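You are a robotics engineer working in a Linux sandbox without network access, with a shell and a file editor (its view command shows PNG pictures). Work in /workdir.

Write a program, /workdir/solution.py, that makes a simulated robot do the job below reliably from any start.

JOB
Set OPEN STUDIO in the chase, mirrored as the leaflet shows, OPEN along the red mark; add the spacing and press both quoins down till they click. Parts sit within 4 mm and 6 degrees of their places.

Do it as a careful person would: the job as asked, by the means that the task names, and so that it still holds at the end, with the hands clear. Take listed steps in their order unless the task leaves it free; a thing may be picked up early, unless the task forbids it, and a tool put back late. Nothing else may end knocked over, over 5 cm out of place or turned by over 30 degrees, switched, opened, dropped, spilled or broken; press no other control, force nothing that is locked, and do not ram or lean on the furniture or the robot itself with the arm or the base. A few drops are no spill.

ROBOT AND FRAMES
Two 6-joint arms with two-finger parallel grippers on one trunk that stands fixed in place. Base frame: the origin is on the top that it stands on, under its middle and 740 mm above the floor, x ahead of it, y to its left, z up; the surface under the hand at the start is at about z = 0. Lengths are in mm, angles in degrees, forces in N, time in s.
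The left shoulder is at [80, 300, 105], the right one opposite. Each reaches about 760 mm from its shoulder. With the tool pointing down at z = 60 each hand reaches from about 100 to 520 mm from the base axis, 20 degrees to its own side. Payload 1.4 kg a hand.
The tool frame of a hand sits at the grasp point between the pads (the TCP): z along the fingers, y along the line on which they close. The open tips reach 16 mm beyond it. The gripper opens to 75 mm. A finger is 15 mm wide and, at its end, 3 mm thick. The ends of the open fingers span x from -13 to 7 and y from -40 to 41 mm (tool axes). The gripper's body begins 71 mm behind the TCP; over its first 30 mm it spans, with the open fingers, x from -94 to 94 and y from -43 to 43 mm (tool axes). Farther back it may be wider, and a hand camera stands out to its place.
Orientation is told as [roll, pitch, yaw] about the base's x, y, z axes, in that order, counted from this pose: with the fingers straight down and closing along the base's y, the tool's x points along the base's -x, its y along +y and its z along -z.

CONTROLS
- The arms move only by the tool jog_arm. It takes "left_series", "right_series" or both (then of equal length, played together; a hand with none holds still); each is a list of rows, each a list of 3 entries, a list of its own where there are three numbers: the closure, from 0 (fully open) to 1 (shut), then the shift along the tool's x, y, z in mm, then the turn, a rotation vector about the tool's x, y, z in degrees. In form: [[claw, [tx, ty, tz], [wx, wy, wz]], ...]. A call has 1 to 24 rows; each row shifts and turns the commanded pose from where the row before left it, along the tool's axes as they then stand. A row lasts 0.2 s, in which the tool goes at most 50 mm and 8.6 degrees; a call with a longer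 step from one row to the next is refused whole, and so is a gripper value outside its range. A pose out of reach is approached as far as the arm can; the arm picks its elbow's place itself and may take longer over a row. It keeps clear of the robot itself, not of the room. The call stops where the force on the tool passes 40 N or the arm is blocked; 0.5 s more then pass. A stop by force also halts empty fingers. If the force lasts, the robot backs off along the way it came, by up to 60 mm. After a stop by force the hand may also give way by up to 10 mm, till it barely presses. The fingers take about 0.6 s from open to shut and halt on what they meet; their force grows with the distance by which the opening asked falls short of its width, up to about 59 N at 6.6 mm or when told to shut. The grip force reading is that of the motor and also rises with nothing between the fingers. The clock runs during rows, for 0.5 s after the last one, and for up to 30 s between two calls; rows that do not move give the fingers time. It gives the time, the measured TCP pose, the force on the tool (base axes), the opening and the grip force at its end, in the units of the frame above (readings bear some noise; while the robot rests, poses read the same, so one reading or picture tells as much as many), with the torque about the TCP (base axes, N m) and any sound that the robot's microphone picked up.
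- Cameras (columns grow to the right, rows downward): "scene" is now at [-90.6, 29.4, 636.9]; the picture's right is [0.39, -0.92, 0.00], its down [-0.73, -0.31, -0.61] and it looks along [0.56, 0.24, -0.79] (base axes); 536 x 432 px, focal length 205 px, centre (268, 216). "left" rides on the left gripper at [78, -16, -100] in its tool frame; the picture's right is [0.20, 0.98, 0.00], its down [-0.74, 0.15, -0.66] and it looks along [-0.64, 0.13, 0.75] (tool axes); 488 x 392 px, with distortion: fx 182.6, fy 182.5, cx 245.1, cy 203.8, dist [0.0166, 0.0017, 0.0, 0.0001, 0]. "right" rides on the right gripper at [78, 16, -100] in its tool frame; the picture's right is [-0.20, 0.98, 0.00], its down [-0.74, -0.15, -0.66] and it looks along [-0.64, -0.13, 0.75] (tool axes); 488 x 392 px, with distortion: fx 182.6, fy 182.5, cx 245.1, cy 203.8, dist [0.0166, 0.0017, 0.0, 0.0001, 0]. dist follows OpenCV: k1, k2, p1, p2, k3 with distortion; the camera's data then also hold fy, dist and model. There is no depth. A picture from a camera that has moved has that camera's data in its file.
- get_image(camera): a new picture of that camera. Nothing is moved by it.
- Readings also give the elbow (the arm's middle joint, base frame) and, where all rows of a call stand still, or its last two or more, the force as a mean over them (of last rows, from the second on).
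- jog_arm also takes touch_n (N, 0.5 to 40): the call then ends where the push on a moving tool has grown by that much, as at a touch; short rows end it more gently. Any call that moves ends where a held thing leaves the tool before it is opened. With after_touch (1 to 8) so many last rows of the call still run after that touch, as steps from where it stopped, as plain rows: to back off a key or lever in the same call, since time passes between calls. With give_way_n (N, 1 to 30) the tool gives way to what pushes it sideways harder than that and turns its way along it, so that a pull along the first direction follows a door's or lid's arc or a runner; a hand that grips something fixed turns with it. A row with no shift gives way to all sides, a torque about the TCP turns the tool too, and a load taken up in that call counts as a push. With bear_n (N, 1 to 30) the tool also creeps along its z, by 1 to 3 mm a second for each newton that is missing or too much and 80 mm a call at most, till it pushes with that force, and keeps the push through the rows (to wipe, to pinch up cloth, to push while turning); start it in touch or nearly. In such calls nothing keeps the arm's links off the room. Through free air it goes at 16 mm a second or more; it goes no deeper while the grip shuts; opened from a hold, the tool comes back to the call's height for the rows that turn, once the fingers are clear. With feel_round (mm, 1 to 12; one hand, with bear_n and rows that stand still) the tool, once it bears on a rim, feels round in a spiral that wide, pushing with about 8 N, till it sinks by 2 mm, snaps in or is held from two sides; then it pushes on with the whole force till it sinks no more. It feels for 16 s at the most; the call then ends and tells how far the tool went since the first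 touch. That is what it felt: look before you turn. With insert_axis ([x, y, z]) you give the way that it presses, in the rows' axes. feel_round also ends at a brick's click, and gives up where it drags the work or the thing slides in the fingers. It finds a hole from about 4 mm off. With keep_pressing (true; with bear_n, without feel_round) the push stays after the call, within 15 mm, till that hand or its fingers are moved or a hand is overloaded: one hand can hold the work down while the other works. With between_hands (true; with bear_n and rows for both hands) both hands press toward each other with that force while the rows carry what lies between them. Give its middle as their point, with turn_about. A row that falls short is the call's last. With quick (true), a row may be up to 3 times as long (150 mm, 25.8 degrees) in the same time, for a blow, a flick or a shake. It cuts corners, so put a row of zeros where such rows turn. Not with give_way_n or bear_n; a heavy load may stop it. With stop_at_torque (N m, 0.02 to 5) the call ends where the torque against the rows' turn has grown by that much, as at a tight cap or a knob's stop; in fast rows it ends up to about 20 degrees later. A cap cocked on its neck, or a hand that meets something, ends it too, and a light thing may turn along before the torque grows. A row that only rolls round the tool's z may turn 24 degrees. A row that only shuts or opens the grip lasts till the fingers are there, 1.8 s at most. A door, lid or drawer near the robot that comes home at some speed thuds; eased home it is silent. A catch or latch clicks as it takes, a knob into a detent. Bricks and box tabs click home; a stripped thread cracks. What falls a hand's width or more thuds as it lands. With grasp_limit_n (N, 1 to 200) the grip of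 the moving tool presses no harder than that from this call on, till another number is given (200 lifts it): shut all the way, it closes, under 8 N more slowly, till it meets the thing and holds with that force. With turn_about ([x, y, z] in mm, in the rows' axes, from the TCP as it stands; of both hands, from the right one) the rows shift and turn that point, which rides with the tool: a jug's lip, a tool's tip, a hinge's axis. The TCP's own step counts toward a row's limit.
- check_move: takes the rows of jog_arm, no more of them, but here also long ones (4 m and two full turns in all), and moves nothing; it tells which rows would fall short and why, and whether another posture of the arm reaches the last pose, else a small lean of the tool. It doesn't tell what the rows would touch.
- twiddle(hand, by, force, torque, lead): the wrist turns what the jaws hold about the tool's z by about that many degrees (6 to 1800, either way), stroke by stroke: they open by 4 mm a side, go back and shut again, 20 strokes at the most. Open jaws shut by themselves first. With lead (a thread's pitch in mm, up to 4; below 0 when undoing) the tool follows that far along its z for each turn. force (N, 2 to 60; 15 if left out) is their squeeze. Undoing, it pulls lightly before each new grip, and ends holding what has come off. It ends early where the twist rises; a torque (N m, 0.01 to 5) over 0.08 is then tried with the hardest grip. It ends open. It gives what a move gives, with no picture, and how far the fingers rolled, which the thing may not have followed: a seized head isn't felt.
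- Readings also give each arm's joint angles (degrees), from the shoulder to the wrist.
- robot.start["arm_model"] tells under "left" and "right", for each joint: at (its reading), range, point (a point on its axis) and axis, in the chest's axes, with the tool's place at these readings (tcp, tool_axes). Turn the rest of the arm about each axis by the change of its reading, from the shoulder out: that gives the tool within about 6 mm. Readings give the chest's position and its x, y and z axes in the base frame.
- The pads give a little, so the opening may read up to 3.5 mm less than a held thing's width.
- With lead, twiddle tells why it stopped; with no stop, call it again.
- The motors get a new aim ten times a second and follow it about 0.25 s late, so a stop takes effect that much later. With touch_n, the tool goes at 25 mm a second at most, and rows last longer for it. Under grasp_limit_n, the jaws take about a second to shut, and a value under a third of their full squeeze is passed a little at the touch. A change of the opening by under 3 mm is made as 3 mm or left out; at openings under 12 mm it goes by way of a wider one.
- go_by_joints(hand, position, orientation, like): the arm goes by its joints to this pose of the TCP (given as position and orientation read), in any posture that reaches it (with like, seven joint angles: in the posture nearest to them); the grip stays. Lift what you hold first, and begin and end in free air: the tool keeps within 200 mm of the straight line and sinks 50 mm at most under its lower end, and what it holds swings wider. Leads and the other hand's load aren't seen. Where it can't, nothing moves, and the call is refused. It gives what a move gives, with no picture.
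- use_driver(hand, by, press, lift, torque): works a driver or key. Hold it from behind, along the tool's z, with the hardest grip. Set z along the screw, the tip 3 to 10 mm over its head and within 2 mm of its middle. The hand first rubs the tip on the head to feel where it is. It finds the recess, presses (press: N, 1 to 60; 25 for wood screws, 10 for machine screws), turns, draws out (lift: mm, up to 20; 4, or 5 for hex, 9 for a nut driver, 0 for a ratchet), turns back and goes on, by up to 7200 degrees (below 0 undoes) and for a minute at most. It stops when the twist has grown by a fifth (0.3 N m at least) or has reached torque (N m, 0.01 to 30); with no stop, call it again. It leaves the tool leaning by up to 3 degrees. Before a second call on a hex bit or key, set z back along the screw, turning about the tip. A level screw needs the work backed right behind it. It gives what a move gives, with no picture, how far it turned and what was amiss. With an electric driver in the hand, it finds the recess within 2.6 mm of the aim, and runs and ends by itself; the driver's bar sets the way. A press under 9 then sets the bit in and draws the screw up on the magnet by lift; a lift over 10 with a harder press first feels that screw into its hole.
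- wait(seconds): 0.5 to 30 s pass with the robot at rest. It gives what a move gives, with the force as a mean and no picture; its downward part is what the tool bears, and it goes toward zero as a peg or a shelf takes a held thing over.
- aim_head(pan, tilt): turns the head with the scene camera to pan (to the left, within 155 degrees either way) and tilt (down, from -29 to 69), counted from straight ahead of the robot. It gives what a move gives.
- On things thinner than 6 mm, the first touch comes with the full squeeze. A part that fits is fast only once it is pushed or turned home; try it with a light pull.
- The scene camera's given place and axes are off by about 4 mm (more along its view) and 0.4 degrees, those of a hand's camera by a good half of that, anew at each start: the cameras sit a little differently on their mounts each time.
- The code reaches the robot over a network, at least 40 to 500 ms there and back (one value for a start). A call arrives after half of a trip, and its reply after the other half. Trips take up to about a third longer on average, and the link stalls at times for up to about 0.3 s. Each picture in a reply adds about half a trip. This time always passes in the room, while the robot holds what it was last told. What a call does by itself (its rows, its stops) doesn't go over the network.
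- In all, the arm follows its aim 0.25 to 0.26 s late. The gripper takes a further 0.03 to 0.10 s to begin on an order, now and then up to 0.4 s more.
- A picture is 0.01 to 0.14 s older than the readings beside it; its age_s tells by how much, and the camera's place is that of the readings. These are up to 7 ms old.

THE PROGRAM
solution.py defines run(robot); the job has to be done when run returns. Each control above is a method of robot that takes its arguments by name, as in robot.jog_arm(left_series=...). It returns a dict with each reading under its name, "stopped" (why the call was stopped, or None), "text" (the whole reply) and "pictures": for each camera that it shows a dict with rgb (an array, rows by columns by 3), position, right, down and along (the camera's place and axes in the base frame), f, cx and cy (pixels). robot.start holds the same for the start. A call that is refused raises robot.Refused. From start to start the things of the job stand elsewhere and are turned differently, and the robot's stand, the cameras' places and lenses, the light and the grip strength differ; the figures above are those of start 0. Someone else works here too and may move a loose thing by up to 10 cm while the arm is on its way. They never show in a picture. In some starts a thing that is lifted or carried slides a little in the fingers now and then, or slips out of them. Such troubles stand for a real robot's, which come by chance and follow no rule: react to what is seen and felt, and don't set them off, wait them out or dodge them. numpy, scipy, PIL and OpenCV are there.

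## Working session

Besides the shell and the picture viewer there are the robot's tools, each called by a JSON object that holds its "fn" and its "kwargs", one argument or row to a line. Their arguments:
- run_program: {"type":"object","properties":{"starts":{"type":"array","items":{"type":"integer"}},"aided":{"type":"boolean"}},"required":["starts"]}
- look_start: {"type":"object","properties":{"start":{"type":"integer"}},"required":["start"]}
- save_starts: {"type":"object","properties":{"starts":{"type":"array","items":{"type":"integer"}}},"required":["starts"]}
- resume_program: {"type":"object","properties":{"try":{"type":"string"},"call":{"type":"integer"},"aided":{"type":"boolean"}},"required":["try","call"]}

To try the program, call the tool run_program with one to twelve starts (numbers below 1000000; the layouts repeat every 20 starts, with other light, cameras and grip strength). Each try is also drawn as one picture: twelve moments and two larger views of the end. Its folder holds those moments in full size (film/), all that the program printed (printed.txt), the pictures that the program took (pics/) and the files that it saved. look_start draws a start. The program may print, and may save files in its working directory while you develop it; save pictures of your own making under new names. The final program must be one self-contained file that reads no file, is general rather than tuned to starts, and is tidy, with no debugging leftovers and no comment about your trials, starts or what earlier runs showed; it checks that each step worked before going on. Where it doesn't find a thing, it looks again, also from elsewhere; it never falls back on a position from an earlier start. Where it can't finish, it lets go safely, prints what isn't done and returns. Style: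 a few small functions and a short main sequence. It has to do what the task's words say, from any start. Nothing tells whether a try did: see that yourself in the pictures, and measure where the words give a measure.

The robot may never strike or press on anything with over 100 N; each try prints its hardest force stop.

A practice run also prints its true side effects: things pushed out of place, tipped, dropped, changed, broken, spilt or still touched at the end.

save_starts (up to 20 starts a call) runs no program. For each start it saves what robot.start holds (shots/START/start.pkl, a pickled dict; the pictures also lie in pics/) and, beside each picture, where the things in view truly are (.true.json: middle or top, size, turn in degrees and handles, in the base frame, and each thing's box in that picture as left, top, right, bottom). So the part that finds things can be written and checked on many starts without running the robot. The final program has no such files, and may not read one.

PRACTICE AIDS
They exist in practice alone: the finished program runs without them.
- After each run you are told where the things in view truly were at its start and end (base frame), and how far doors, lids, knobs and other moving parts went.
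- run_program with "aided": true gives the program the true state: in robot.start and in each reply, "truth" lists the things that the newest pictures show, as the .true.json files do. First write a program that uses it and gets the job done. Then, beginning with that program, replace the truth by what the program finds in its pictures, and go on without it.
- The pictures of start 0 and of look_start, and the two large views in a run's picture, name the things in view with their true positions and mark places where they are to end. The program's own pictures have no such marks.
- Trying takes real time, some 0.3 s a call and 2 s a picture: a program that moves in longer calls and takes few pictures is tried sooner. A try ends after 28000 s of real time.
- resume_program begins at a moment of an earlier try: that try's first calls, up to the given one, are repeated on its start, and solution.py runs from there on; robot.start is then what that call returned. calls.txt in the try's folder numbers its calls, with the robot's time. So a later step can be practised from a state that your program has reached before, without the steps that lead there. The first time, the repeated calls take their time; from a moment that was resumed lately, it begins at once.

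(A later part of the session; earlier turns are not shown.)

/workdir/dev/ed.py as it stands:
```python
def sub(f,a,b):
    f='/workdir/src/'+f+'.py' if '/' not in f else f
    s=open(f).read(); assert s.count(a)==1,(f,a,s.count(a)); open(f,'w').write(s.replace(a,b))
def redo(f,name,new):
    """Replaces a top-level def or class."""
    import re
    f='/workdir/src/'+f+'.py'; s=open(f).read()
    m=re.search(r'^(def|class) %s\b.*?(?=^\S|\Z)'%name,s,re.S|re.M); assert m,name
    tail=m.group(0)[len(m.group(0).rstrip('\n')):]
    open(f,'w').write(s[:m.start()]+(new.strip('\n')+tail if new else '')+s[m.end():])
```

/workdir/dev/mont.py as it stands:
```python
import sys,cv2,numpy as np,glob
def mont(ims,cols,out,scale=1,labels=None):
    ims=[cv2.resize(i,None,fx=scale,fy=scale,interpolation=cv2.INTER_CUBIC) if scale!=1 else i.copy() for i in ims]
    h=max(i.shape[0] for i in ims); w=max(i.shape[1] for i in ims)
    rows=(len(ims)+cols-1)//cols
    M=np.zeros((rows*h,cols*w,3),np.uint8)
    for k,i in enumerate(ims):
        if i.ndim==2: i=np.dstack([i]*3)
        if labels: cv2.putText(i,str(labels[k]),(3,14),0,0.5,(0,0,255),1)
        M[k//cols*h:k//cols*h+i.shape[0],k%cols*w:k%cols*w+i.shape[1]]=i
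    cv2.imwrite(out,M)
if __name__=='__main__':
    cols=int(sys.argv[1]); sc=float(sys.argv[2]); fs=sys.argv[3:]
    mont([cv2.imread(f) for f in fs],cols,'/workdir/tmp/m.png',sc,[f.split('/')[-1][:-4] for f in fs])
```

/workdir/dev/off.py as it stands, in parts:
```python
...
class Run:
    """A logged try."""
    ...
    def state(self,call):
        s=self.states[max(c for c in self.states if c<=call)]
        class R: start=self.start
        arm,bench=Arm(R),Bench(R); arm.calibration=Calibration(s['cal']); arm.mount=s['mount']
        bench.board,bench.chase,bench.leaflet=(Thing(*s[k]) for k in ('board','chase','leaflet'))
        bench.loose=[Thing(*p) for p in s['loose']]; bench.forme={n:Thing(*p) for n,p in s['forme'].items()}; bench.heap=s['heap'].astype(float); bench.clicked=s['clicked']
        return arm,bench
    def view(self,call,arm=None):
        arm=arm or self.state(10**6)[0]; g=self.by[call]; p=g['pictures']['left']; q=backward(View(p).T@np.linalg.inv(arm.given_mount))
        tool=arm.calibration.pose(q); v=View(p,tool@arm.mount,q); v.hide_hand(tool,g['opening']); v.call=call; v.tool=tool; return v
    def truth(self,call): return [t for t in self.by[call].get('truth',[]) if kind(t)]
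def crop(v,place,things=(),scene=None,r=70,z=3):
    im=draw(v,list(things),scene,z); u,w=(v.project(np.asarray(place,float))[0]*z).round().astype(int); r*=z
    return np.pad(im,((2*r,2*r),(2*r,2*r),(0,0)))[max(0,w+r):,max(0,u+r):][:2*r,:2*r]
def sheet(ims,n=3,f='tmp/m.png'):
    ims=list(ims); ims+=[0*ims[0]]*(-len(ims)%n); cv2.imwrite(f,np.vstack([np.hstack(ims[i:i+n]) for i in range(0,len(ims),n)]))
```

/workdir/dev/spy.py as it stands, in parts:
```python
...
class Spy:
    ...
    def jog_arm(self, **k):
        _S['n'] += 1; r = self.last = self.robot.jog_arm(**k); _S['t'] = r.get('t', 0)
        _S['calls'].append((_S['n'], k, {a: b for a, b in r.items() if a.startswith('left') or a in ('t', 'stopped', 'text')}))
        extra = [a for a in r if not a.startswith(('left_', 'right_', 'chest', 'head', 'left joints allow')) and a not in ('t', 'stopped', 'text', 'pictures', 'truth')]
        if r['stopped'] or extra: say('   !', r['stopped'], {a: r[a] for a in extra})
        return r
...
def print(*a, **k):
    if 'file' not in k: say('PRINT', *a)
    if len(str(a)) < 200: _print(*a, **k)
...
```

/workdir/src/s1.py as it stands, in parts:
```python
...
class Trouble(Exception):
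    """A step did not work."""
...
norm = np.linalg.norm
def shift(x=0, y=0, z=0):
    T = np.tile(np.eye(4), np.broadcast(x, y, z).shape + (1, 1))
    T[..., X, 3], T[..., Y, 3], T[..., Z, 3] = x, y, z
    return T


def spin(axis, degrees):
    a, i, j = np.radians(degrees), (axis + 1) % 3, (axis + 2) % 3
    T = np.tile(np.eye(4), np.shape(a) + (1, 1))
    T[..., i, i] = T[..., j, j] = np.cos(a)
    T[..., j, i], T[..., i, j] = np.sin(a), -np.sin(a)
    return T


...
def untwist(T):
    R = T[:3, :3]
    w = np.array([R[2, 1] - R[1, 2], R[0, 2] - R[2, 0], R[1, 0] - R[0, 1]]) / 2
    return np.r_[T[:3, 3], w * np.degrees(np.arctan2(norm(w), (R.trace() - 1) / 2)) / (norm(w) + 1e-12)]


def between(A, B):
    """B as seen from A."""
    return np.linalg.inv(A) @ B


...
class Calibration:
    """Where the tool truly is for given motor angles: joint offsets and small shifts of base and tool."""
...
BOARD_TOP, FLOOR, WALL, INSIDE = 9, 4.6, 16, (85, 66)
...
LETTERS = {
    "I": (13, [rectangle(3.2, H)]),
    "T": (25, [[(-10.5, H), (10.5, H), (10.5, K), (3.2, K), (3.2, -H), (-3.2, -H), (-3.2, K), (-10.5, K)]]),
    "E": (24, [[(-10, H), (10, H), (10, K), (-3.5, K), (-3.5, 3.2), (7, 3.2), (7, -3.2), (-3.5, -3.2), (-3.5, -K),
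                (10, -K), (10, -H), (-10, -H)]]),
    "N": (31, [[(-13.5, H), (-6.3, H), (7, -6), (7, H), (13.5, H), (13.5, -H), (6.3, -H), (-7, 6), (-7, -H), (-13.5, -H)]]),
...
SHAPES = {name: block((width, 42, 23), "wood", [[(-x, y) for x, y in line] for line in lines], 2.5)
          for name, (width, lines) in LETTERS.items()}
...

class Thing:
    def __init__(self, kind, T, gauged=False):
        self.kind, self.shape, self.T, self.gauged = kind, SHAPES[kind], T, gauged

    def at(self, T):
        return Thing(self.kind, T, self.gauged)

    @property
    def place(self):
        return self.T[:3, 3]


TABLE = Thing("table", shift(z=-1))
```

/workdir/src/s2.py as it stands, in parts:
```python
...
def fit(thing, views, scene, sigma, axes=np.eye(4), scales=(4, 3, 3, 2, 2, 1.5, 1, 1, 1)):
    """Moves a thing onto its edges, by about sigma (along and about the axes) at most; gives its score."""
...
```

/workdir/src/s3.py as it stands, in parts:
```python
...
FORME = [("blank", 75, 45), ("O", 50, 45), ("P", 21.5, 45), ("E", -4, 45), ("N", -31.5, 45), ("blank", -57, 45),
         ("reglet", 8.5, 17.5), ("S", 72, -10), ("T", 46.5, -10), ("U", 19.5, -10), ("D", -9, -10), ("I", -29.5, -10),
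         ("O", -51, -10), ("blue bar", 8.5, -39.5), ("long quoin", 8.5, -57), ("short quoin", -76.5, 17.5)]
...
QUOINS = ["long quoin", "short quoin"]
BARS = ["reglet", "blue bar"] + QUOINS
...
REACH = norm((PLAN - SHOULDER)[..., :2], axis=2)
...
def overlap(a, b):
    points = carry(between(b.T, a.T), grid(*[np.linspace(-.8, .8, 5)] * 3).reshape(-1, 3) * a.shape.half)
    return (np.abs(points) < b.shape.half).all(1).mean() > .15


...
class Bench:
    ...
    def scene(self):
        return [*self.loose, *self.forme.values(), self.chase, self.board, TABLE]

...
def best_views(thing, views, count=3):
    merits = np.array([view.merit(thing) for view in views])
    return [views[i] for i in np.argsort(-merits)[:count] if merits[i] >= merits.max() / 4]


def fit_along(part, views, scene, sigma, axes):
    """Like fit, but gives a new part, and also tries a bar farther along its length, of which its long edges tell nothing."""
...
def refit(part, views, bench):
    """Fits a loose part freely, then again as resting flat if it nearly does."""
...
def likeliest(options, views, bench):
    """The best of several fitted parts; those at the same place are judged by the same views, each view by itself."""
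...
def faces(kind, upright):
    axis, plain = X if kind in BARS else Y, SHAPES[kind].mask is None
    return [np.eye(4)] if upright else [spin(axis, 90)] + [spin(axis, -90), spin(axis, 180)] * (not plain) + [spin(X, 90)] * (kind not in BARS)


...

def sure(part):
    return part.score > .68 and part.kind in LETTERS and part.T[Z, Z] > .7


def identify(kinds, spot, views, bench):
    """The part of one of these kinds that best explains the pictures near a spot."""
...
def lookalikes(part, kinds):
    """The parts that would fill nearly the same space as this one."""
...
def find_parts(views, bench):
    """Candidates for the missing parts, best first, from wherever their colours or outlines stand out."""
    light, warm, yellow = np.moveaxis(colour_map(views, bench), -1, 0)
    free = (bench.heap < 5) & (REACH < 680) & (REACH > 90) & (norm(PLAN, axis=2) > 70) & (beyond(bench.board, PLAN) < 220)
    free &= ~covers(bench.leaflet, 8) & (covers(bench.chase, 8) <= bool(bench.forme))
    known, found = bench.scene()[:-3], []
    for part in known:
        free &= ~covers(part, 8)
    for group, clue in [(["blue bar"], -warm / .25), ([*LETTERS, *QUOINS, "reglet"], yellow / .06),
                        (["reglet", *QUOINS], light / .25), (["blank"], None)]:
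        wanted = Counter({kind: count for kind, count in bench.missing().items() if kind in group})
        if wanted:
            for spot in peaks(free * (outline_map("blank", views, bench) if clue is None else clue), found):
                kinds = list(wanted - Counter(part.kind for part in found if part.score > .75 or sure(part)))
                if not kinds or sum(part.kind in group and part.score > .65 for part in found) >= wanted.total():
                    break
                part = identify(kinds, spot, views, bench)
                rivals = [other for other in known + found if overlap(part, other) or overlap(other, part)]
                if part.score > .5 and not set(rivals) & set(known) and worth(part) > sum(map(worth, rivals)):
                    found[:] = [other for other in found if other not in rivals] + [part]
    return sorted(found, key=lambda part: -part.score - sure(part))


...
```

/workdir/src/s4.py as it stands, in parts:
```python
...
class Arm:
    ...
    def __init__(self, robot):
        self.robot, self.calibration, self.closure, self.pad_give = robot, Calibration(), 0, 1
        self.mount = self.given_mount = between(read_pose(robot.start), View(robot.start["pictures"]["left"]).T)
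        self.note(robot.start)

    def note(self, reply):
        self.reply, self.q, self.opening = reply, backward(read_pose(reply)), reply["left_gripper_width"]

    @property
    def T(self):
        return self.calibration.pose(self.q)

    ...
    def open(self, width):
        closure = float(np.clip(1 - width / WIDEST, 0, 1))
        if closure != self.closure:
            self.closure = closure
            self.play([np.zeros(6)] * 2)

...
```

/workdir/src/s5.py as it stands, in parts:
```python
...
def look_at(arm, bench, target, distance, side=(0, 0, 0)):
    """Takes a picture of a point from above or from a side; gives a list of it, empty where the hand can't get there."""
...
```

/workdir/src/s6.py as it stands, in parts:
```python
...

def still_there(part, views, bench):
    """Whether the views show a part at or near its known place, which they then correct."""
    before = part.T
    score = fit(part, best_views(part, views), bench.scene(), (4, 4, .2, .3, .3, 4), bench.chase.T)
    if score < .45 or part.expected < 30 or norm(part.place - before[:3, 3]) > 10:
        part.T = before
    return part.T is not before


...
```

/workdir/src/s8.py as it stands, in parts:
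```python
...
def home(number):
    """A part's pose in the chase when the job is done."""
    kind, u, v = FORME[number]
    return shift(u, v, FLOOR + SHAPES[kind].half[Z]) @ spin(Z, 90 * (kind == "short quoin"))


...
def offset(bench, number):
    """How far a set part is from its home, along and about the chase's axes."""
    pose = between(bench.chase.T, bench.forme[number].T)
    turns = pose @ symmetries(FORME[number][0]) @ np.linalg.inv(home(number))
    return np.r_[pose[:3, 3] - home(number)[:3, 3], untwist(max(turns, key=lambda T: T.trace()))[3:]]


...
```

View /workdir/tmp/m.png

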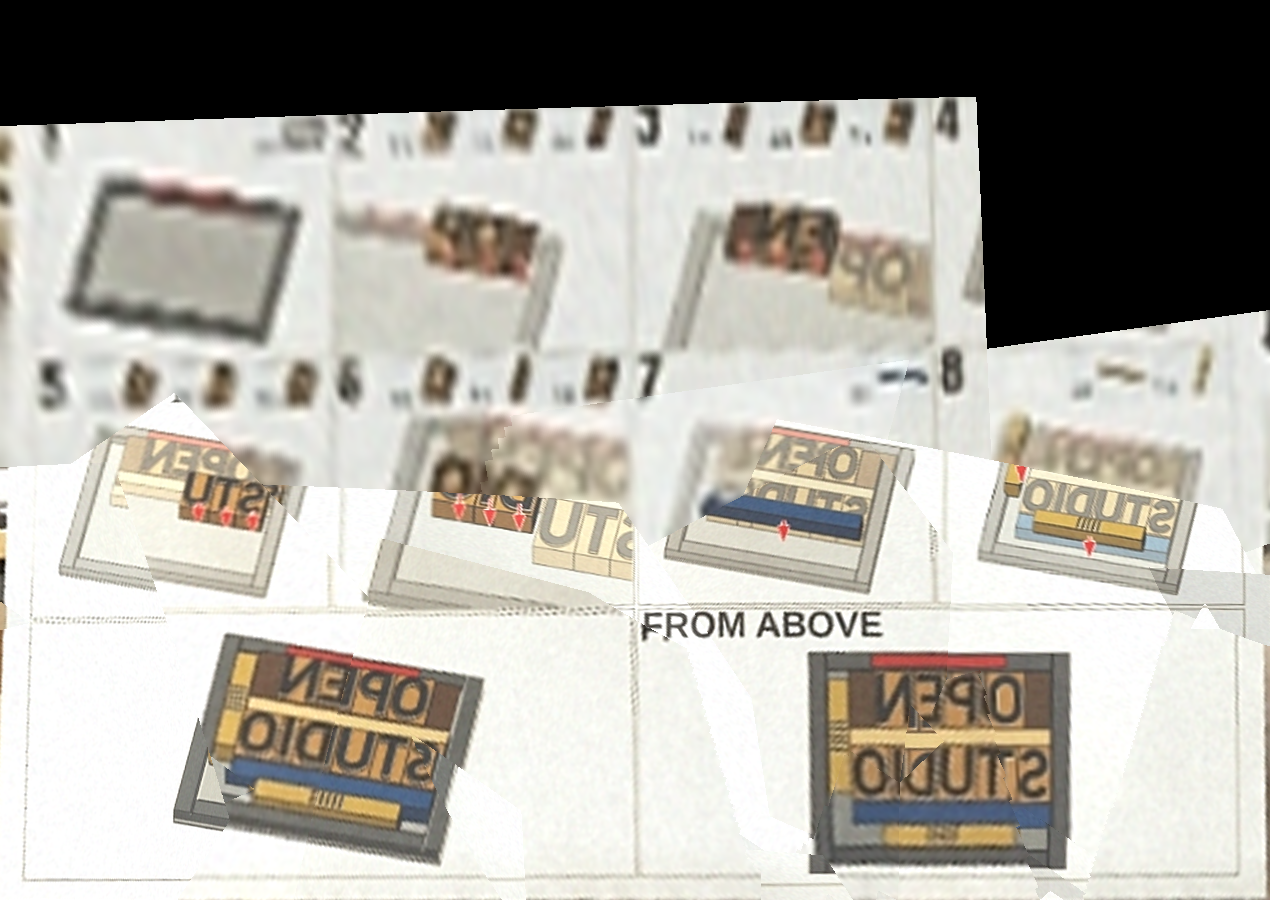

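```bash
cd /workdir; for s in 7 4; do sed -n '/SET 13/,$p' runs/015_start$s/log.txt | cut -c1-200 | grep -v '^left\|^right\|^chest\|^head\|^t:' | head -60; echo; done
```

```text
[1148 c684 r878] SET 13 blue bar
[1148 c684 r879]   pick blue bar [182.5  50.7  18.9] y45 t0 s0.87 cost 1.9 spare 12 lean 0 pad [0. 0. 5.]
[1162 c694 r887]   held 16.3/17 seen [0.6 0.1 0. ] s0.84
[1171 c698 r896]   stop 0 after 0.0 slid [-1.   0.  -0.1]
[1185 c709 r908]   offset [ 0.4 -8.5  0.6] s0.74
[1185 c709 r908] CLOSE [13]
[1185 c709 r908]   push 13 1 [ 0.4 -8.5  0.6]
[1201 c720 r919]   closed [-0.4  0.8 -0.1]
[1201 c720 r919] SET 14 long quoin
[1201 c720 r919]   pick long quoin [154.2  81.   23.9] y45 t1 s0.76 cost 1.6 spare 12 lean 1 pad [0.  0.  6.1]
[1219 c728 r929]   held 15.5/16 seen [ 0.2  1.5 -0. ] s0.72
[1227 c732 r938]   stop 0 after 0.0 slid [ 0.3 -0.2  0.4]
[1241 c743 r949]   offset [-0.4  0.5 -0.3] s0.54
[1241 c743 r949] PRESS 14
[1252 c749 r961]    ! None {'heard': 'snap'}
[1253 c750 r962] SET 15 short quoin
[1253 c750 r966]   pick short quoin [105.2 142.3  15. ] y-1 t98 s0.70 cost 20.4 spare 12 lean 33 pad [-15.   4.   0.]
[1269 c758 r975]   held 20.4/21 seen [-2.1 -0.1 -3. ] s0.75
[1276 c762 r984]   stop 79 after 16.3 slid [-0.6  0.  -0.1]
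[1289 c772 r998]   pick short quoin [296.  450.   42.5] y80 t90 s-1.00 cost 10.6 spare 12 lean 50 pad [-15.    0.    6.1]
[1299 c775 r1004]     NOT THERE short quoin [296.  450.   42.5] y80 t90 s0.38 exp 167
[1299 c775 r1004] PRINT the short quoin is not where it was
[1304 c778 r1006] END

[1242 c651 r896] SET 13 blue bar
[1242 c651 r897]   pick blue bar [182.1  44.1  18.4] y45 t0 s0.93 cost 2.2 spare 12 lean 10 pad [0. 0. 5.]
[1256 c658 r905]   held 16.1/17 seen [-0.3 -4.8  0. ] s0.61
[1263 c661 r912]   stop 0 after 0.0 slid [ 0.9  0.  -0.2]
[1277 c671 r928]    move calls 8 [-1.1  0.8 -0.6 -0.  -0.3  0.1]
[1286 c677 r939]     NOT THERE blue bar [316.7 256.9  22.9] y149 t0 s0.40 exp 109
[1293 c680 r944]   offset [ 0.1 -6.1 -0.2] s0.62
[1293 c680 r944] CLOSE [13]
[1293 c680 r944]   push 13 1 [ 0.1 -6.1 -0.2]
[1311 c690 r953]    move calls 8 [-0.5  0.1 -1.   0.1 -0.2  0.2]
[1322 c697 r961]   closed [0.  0.2 0.1]
[1322 c697 r961] SET 14 long quoin
[1322 c697 r962]   pick long quoin [152.3  74.   19.6] y45 t0 s0.81 cost 2.0 spare 12 lean 0 pad [0.  0.  6.1]
[1341 c707 r974]   held 15.4/16 seen [-0.9  0.7  0. ] s0.72
[1348 c710 r981]   stop 0 after 0.0 slid [-0.7  0.2  0. ]
[1363 c720 r1001]   offset [-0.6 -0.5  0.4] s0.65
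[1363 c720 r1001] PRESS 14
[1376 c726 r1016]    ! None {'heard': 'snap'}
[1378 c727 r1018] SET 15 short quoin
[1378 c727 r1021]   pick short quoin [102.1 148.5   8.1] y23 t90 s0.76 cost 22.5 spare 12 lean 10 pad [ 0. -4.  0.]
[1398 c735 r1035]   held 20.4/21 seen [ 0.9 -0.  -0.9] s0.77
[1405 c738 r1042]   stop 44 after 21.7 slid [ 0.3  0.1 -0.1]
[1415 c745 r1050]    move calls 5 [ 0.9 -0.2  0.3  0.1 -0.1 -0.1]
[1422 c749 r1058]   pick short quoin [296. 450.   8.] y100 t90 s-1.00 cost 17.4 spare 12 lean 30 pad [ 0. -4.  0.]
[1435 c755 r1065]   held 20.4/21 seen [-2.3 -0.  -1.5] s0.86
[1442 c758 r1073]   stop 159 after 13.6 slid [-1.3 -0.   0. ]
[1458 c768 r1087]   pick short quoin [368.  522.   42.5] y-120 t90 s-1.00 cost 7.9 spare 12 lean 60 pad [-15.    0.    6.1]
[1470 c772 r1094]     NOT THERE short quoin [368.  522.   42.5] y-120 t90 s0.32 exp 169
[1470 c772 r1094] PRINT the short quoin is not where it was
[1521 c798 r1125] stock views [778, 780, 782, 784, 786, 788, 790, 792, 794, 796, 798]
[1521 c798 r1138] candidates short quoin 0.62; short quoin 0.54; short quoin 0.51
[1521 c798 r1139]   study short quoin [ 439.3 -176.     8. ] y134 t90 s0.62 -> short quoin [ 439.1 -175.7    8. ] y134 t90 s0.62
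[1521 c798 r1139] stock missing {}
[1521 c798 r1139] CLOSE range(0, 6)
[1521 c798 r1139]   closed [ 0.5  1.4 -0.3] [ 0.5  0.4 -0.3] [ 0.3  0.3 -0.1] [-0.6  0.3  0.1] [-1.1  1.7 -0.2] [-1.1  2.5 -0.4]
[1521 c798 r1139] CLOSE [6]
[1521 c798 r1139]   closed [ 0.2  0.6 -0.1]
[1521 c798 r1139] CLOSE range(7, 13)
[1521 c798 r1139]   push 12 0 [-1.2  1.7 -0.4]
[1562 c812 r1164]   closed [ 0.4  0.5 -0.6] [ 0.4  0.5 -0.5] [ 0.4  0.5 -0.2] [ 0.2  0.7 -0.4] [ 0.6  0.6 -0.2] [ 0.7  0.8 -0.2]
[1562 c812 r1164] CLOSE [13]
[1562 c812 r1164]   push 13 0 [-2.8  0.4 -1.5]
[1572 c819 r1174]    move calls 5 [-0.1  0.2  0.2 -0.2 -0.2 -0.1]
[1584 c826 r1186]   push 13 0 [-5.9 -0.2 -1.3]
[1596 c834 r1195]    move calls 6 [-0.1  0.7 -0.7 -0.3  0.   0.2]
[1608 c841 r1209]   push 13 0 [-6.6 -0.4 -1.5]
[1627 c852 r1224]   closed [-3.9 -0.3 -1.3]
[1627 c852 r1224] SET 15 short quoin
[1627 c852 r1227] PRINT the short quoin can't be taken
[1689 c881 r1265] stock views [857, 859, 861, 863, 865, 867, 869, 871, 873, 875, 877, 879, 881]
[1689 c881 r1266] stock missing {}
[1689 c881 r1266] CLOSE range(0, 6)
[1689 c881 r1266]   closed [0.9 1.  0.2] [0.8 0.2 0.3] [ 0.8 -0.1 -0.3] [-0.1 -0.   0.5] [-0.5  0.7 -0.4] [-0.5  1.1 -0.1]
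[1689 c881 r1266] CLOSE [6]
[1689 c881 r1266]   closed [ 0.5 -0.2  0.2]
[1689 c881 r1266] CLOSE range(7, 13)
[1689 c881 r1266]   closed [0.7 0.3 0.4] [0.7 0.3 0.2] [0.8 0.5 0.6] [0.4 0.4 0.3] [0.6 0.1 0. ] [0.8 0.1 0.2]
[1689 c881 r1266] CLOSE [13]
[1689 c881 r1266]   push 13 1 [-5.7 -1.   0.1]
[1689 c881 r1266] PRINT no room for the fingertips
```

```bash
cd /workdir; cat > tmp/t.py <<'E'
exec(open('/workdir/dev/off.py').read())
ims=[]
for name,c in (('015_start7',775),('015_start4',772)):
    R=Run(name); arm,b=R.state(c); v=R.view(c,arm)
    p=[p for p in b.loose if p.kind=='short quoin'][0]
    print(R.truth(c)); ims.append(crop(v,p.place,[p],b.scene(),r=80,z=3))
    q=p.at(p.T); print(fit(q,[v],b.scene()[1:],(4,4,.2,.3,.3,4)),q.expected,untwist(between(p.T,q.T)))
    ims.append(crop(v,p.place,[q],b.scene()[1:],r=80,z=3))
    q=p.at(p.T); print(fit(q,[v],b.scene()[1:],(8,8,8,3,3,8),scales=(8,8,6,6,4,4,3,2,2,1,1,1)),q.expected,untwist(between(p.T,q.T)))
    ims.append(crop(v,p.place,[q],b.scene()[1:],r=80,z=3))
sheet(ims)
E
python tmp/t.py | cut -c1-600
```

```text
[{'name': 'type chase', 'centre': [334.0, 203.0, 17.0], 'size': [198.0, 160.0, 16.0], 'yaw': -135.0, 'tilt': 0, 'foot_top_z': [9.0, 25.0]}, {'name': 'blank spacing block', 'centre': [313.0, 118.0, 22.0], 'size': [20.0, 42.0, 18.0], 'yaw': -135.0, 'tilt': 0, 'foot_top_z': [13.0, 31.0]}, {'name': 'letter o block', 'centre': [364.0, 246.0, 25.0], 'size': [30.0, 42.0, 23.0], 'yaw': -135.0, 'tilt': 0, 'foot_top_z': [13.0, 36.0]}, {'name': 'letter p block', 'centre': [351.0, 155.0, 25.0], 'size': [27.0, 42.0, 23.0], 'yaw': -135.0, 'tilt': 0, 'foot_top_z': [13.0, 36.0]}, {'name': 'letter e block', 'c
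0.434415766513804 217.5121772260553 [ 0.  -0.5 -1.   0.9  0.  -0.1]
0.4316489151625137 217.8281887893694 [ 0.6 -0.7 -0.3  2.2  1.2 -0.4]
[{'name': 'type chase', 'centre': [301.0, 209.0, 17.0], 'size': [198.0, 160.0, 16.0], 'yaw': 149.0, 'tilt': 0, 'foot_top_z': [9.0, 25.0]}, {'name': 'blank spacing block', 'centre': [328.0, 141.0, 22.0], 'size': [20.0, 42.0, 18.0], 'yaw': 149.0, 'tilt': 0, 'foot_top_z': [13.0, 31.0]}, {'name': 'letter o block', 'centre': [235.0, 197.0, 25.0], 'size': [30.0, 42.0, 23.0], 'yaw': 149.0, 'tilt': 0, 'foot_top_z': [13.0, 36.0]}, {'name': 'letter p block', 'centre': [259.0, 182.0, 25.0], 'size': [27.0, 42.0, 23.0], 'yaw': 149.0, 'tilt': 0, 'foot_top_z': [13.0, 36.0]}, {'name': 'letter e block', 'centr
0.5672498944319642 224.43599942842104 [ 0.2  4.   1.2 -1.   0.2 -0.1]
0.5549660343516295 189.8294417241586 [ 2.7  4.7 -4.7  6.4 -1.   0.5]
```

View /workdir/tmp/m.png

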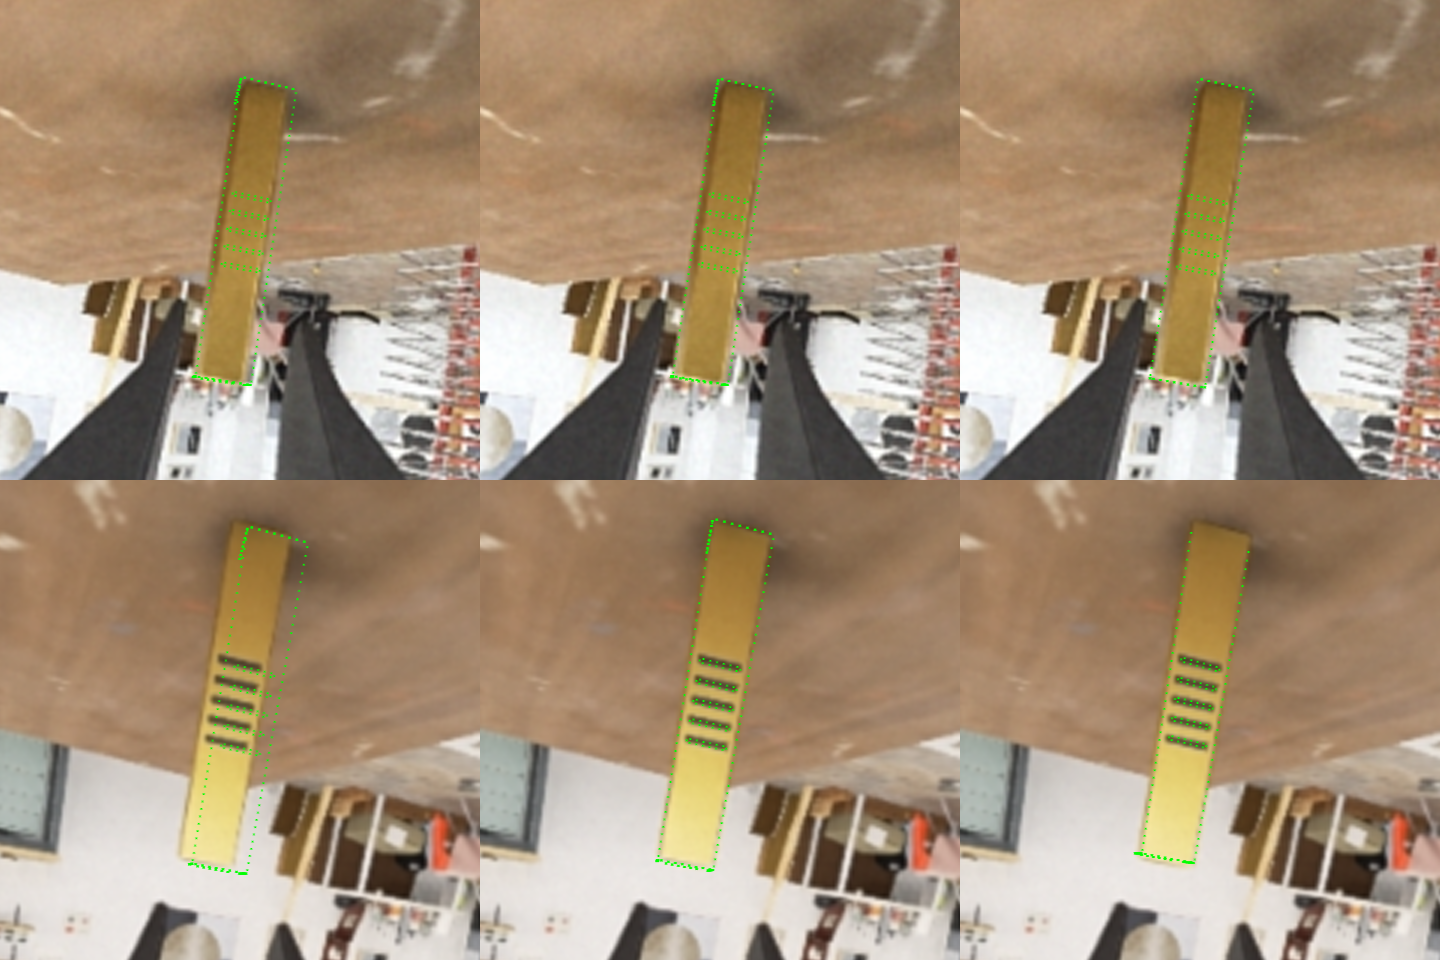

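```bash
cd /workdir; grep -h "held" runs/015_start*/log.txt runs/014*/log.txt | grep -o 's0\.[0-9]*' | sort | tr '\n' ' '; echo; grep -h "offset" runs/015_start*/log.txt runs/014*/log.txt | grep -o 's0\.[0-9]*' | sort | tr '\n' ' '; echo; grep -h "slid" runs/015_start*/log.txt | sed 's/.*slid//' | tr '\n' ' '; echo; cat tmp/p1.py; grep -h 'move calls' runs/015*/log.txt | wc -l
```

```text
s0.61 s0.62 s0.63 s0.65 s0.66 s0.66 s0.67 s0.67 s0.68 s0.68 s0.70 s0.71 s0.71 s0.71 s0.72 s0.72 s0.72 s0.72 s0.73 s0.73 s0.73 s0.74 s0.74 s0.74 s0.74 s0.75 s0.75 s0.76 s0.77 s0.77 s0.77 s0.78 s0.78 s0.78 s0.79 s0.79 s0.79 s0.80 s0.80 s0.81 s0.81 s0.81 s0.82 s0.83 s0.84 s0.84 s0.85 s0.85 s0.85 s0.86 s0.89 
s0.54 s0.59 s0.59 s0.60 s0.62 s0.65 s0.71 s0.73 s0.73 s0.73 s0.73 s0.74 s0.76 s0.78 s0.78 s0.78 s0.78 s0.78 s0.78 s0.79 s0.79 s0.80 s0.81 s0.81 s0.83 s0.83 s0.84 s0.84 s0.85 s0.85 s0.86 s0.87 s0.87 s0.87 s0.88 
 [ 0.7 -0.1  0.1]  [-0.2 -0.2  0.3]  [-0.1  0.1 -0.1]  [ 0.8 -0.   0.1]  [-1.5 -0.1  0.6]  [ 3.6  0.2 -0.5]  [-0.5 -0.   0.3]  [-2.   0.  -0.1]  [ 2.2  0.2 -0.1]  [1.9 0.1 0. ]  [ 0.8 -0.  -0.3]  [ 0.9  0.2 -0.2]  [-2.6  0.1 -0.2]  [ 2.4  0.  -0. ]  [ 1.9  0.1 -0.3]  [0.3 0.1 0.4]  [ 0.9  0.  -0.2]  [-0.7  0.2  0. ]  [ 0.3  0.1 -0.1]  [-1.3 -0.   0. ]  [ 2. -0. -0.]  [1.2 0.1 0.7]  [1.3 0.  0.5]  [-0.7 -0.1  0.2]  [0.3 0.1 0.7]  [ 0.9  0.  -0. ]  [ 0.3  0.  -0.2]  [0.7 0.1 0.5]  [-1.   0.  -0.4]  [-1.2  4.2 -0.5]  [0.9 0.1 0.2]  [0.4 0.1 0.5]  [ 1.7  0.  -0.1]  [0.8 0.1 0.8]  [-1.   0.  -0.1]  [ 0.3 -0.2  0.4]  [-0.6  0.  -0.1] 
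exec(open('/workdir/dev/off.py').read())
def job(s):
    arm,b0,ov,views,T=pickle.load(open(f'tmp/cal{s}.pkl','rb')); P=pickle.load(open(f'tmp/parts{s}.pkl','rb'))
    bench=Bench(Replay(s)); bench.chase=chase=b0.chase.at(b0.chase.T); bench.board=board=b0.board.at(b0.board.T)
    bench.leaflet=leaf=find_leaflet(ov,board); bench.heap=find_heaps(ov)
    for p in P:
        if p.kind in bench.missing() and p.score>.56: bench.loose.append(p.at(p.T))
    o='%d: '%s; t0=time.time()
    for n,(k,u,v) in enumerate(FORME):
        plans=[Plan(arm,bench,p,chase.T@landing(bench,n)) for p in bench.loose if p.kind==k]
        if plans:
            pl=min(plans,key=lambda p:p.cost); bench.loose.remove(pl.part)
            if pl.cost<np.inf:
                st=pl.next_stop(arm,bench,pl.grasp)
                o+=' %s %.1f%s%s'%(k.split()[0],pl.cost,'R' if pl.after[st] else '','s%d'%(2*(pl.spare-SPARE)) if pl.spare>SPARE else '')
            else: o+=' %s INF'%k
        bench.forme[n]=Thing(k,chase.T@(shift(0,-END_GAP)if k not in QUOINS else np.eye(4))@home(n))
        for line in LINES:
            if n==line[-1]:
                for m in line:
                    try: fingertip(arm,bench,chase.T@shift(*(local(chase,bench.forme[m].place)-(0,bench.forme[m].shape.half[Y]+7,0))[:2],FLOOR+np.array([8,13.5])))
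                    except Trouble: o+=' NOPUSH%d'%m
                    bench.forme[m].T=chase.T@home(m)
    print(o,'%.0fs'%(time.time()-t0),flush=True)
if __name__=='__main__':
    with Pool(2) as p: p.map(job,[int(a) for a in sys.argv[1:]] or NEW,1)
28
```

```bash
cd /workdir; cat > tmp/e.py <<'E'
exec(open('/workdir/dev/ed.py').read())
redo('s1','Thing','''
class Thing:
    """A model at the pose T; score tells how much of its outline the pictures last confirmed."""

    def __init__(self, kind, T, gauged=False):
        self.kind, self.shape, self.T, self.gauged, self.score = kind, SHAPES[kind], T, gauged, 0

    def at(self, T):
        return Thing(self.kind, T, self.gauged)

    @property
    def place(self):
        return self.T[:3, 3]
''')
sub('s3','''    return [np.eye(4)] if upright else [spin(axis, 90)] + [spin(axis, -90), spin(axis, 180)] * (not plain) + [spin(X, 90)] * (kind not in BARS)''',
'''    on_end = [spin(X + Y - axis, 90)] * (kind not in BARS or kind in QUOINS)
    return [np.eye(4)] if upright else [spin(axis, 90)] + [spin(axis, -90), spin(axis, 180)] * (not plain) + on_end''')
sub('s3','''def sure(part):
    return part.score > .68 and part.kind in LETTERS and part.T[Z, Z] > .7
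''','''def legible(part):
    return part.kind in LETTERS and part.T[Z, Z] > .7


def sure(part):
    return legible(part) and part.score > .68
''')
sub('s3','''if part.score > .75 or sure(part)))''','''if sure(part) or part.score > .75 and part.kind not in LETTERS))''')
sub('s3','''    return sorted(found, key=lambda part: -part.score - sure(part))''','''    return sorted(found, key=lambda part: -part.score - .2 * legible(part))''')
sub('s3','''    free = (bench.heap < 5) & (REACH < 680)''','''    free = (cv2.blur(bench.heap, (7, 7)) < 1) & (REACH < 680)''')
sub('s4','''self.robot, self.calibration, self.closure, self.pad_give = robot, Calibration(), 0, 1''','''self.robot, self.calibration, self.closure, self.pad_give, self.clicks = robot, Calibration(), 0, 1, 0''')
sub('s4','''reply["left_gripper_width"]
''','''reply["left_gripper_width"]
        self.clicks += any(sound in str(reply.get("heard")) for sound in ("snap", "click"))
''')
redo('s6','study','''
def study(arm, bench, part, views, kinds):
    """Adds close views of a part from both sides, and decides anew which of the kinds it is and how it rests."""
    length = part.T[:3, X if part.kind in BARS else Y]
    side = .8 * (np.cross(length, (0, 0, 1)) if abs(length[Z]) < .7 else part.T[:3, Z])
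    for sign in (1, -1):
        views += look_at(arm, bench, part.place, 130 + part.shape.radius, sign * side)
    if not views:
        return None
    others = bench.without(part)
    options = [identify(kinds, part.place, views, others)]
    for model in part, options[0]:
        fresh = [option for option in lookalikes(model, kinds) if model is part or not overlap(model, part)]
        options += [refit(option, best_views(model, views), others) for option in fresh]
    part = likeliest(options, views, others)
    return part if part.score > .55 and not any(overlap(part, other) for other in others.scene()[:-3]) else None
''')
redo('s6','still_there','''
def still_there(part, views, bench, least=.45):
    """Whether the views show a part at or near its known place, which they then correct."""
    axes = np.eye(4) if part in bench.loose else bench.chase.T
    seen = fit_along(part, best_views(part, views), bench.scene(), (4, 4, .2, .3, .3, 4), axes)
    there = seen.score > least and seen.expected > 15 and norm(seen.place - part.place) < 10
    if there:
        part.T, part.score = seen.T, seen.score
    return there


def glances(arm, bench, place, views):
    """The views at hand, then new ones of a place, from above and from two sides."""
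    if views:
        yield views
    for side in 0, X, Y:
        pass
''')
E
echo
```

```text
(no output)
```

```bash
cd /workdir; python - <<'E'
s=open('tmp/e.py').read()
s=s[:s.index("redo('s6','study'")]
s+=r'''
sub('s3','LINES = [range(6), [6], range(7, 13), [13]]\n','')
sub('s4',"""            self.note(self.robot.jog_arm(left_series=rows[i:i + 24], **options))
""","""            try:
                self.note(self.robot.jog_arm(left_series=rows[i:i + 24], **options))
            except self.robot.Refused as refusal:
                raise Trouble("a move was refused: %s" % refusal)
""")
sub('s3',"""def local(thing, points):""","""def home(number):
    \"\"\"A part's pose in the chase when the job is done.\"\"\"
    kind, u, v = FORME[number]
    return shift(u, v, FLOOR + SHAPES[kind].half[Z]) @ spin(Z, 90 * (kind == "short quoin"))


def symmetries(kind):
    turns = [np.eye(4)] + [spin(Z, 180)] * (kind not in LETTERS or kind in "OINS")
    return np.array(turns + [turn @ spin(X, 180) for turn in turns if SHAPES[kind].mask is None])


def local(thing, points):""")
sub('s3',"""    def ground(self, points):""","""    def offset(self, number, part=None):
        \"\"\"How far a part is from a home in the forme, along and about the chase's axes.\"\"\"
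        pose = between(self.chase.T, (part or self.forme[number]).T)
        turns = pose @ symmetries(FORME[number][0]) @ np.linalg.inv(home(number))
        return np.r_[pose[:3, 3] - home(number)[:3, 3], untwist(max(turns, key=np.trace))[3:]]

    def nearly_home(self, number, part):
        \"\"\"Whether pushing will bring a part to a home in the forme.\"\"\"
        miss = self.offset(number, part)
        upright = np.abs(local(self.chase, part.place + part.T[:3, Z]) - local(self.chase, part.place))[Z] > .95
        limit = (8, 8, 10, 10, 10, 8) if part.kind in QUOINS else (20, 25, 5, 10, 10, 20)
        return part.kind == FORME[number][0] and upright and (np.abs(miss) < limit).all() and (miss[:2].max() < 4 or part.kind in QUOINS)

    def ground(self, points):""")
'''
open('tmp/e.py','w').write(s)
E
python tmp/e.py; python - <<'E'
exec(open('/workdir/dev/ed.py').read())
import numpy as np
E
grep -n "def untwist" -A5 src/s1.py
```

```text
54:def untwist(T):
55-    R = T[:3, :3]
56-    w = np.array([R[2, 1] - R[1, 2], R[0, 2] - R[2, 0], R[1, 0] - R[0, 1]]) / 2
57-    return np.r_[T[:3, 3], w * np.degrees(np.arctan2(norm(w), (R.trace() - 1) / 2)) / (norm(w) + 1e-12)]
58-
59-
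```

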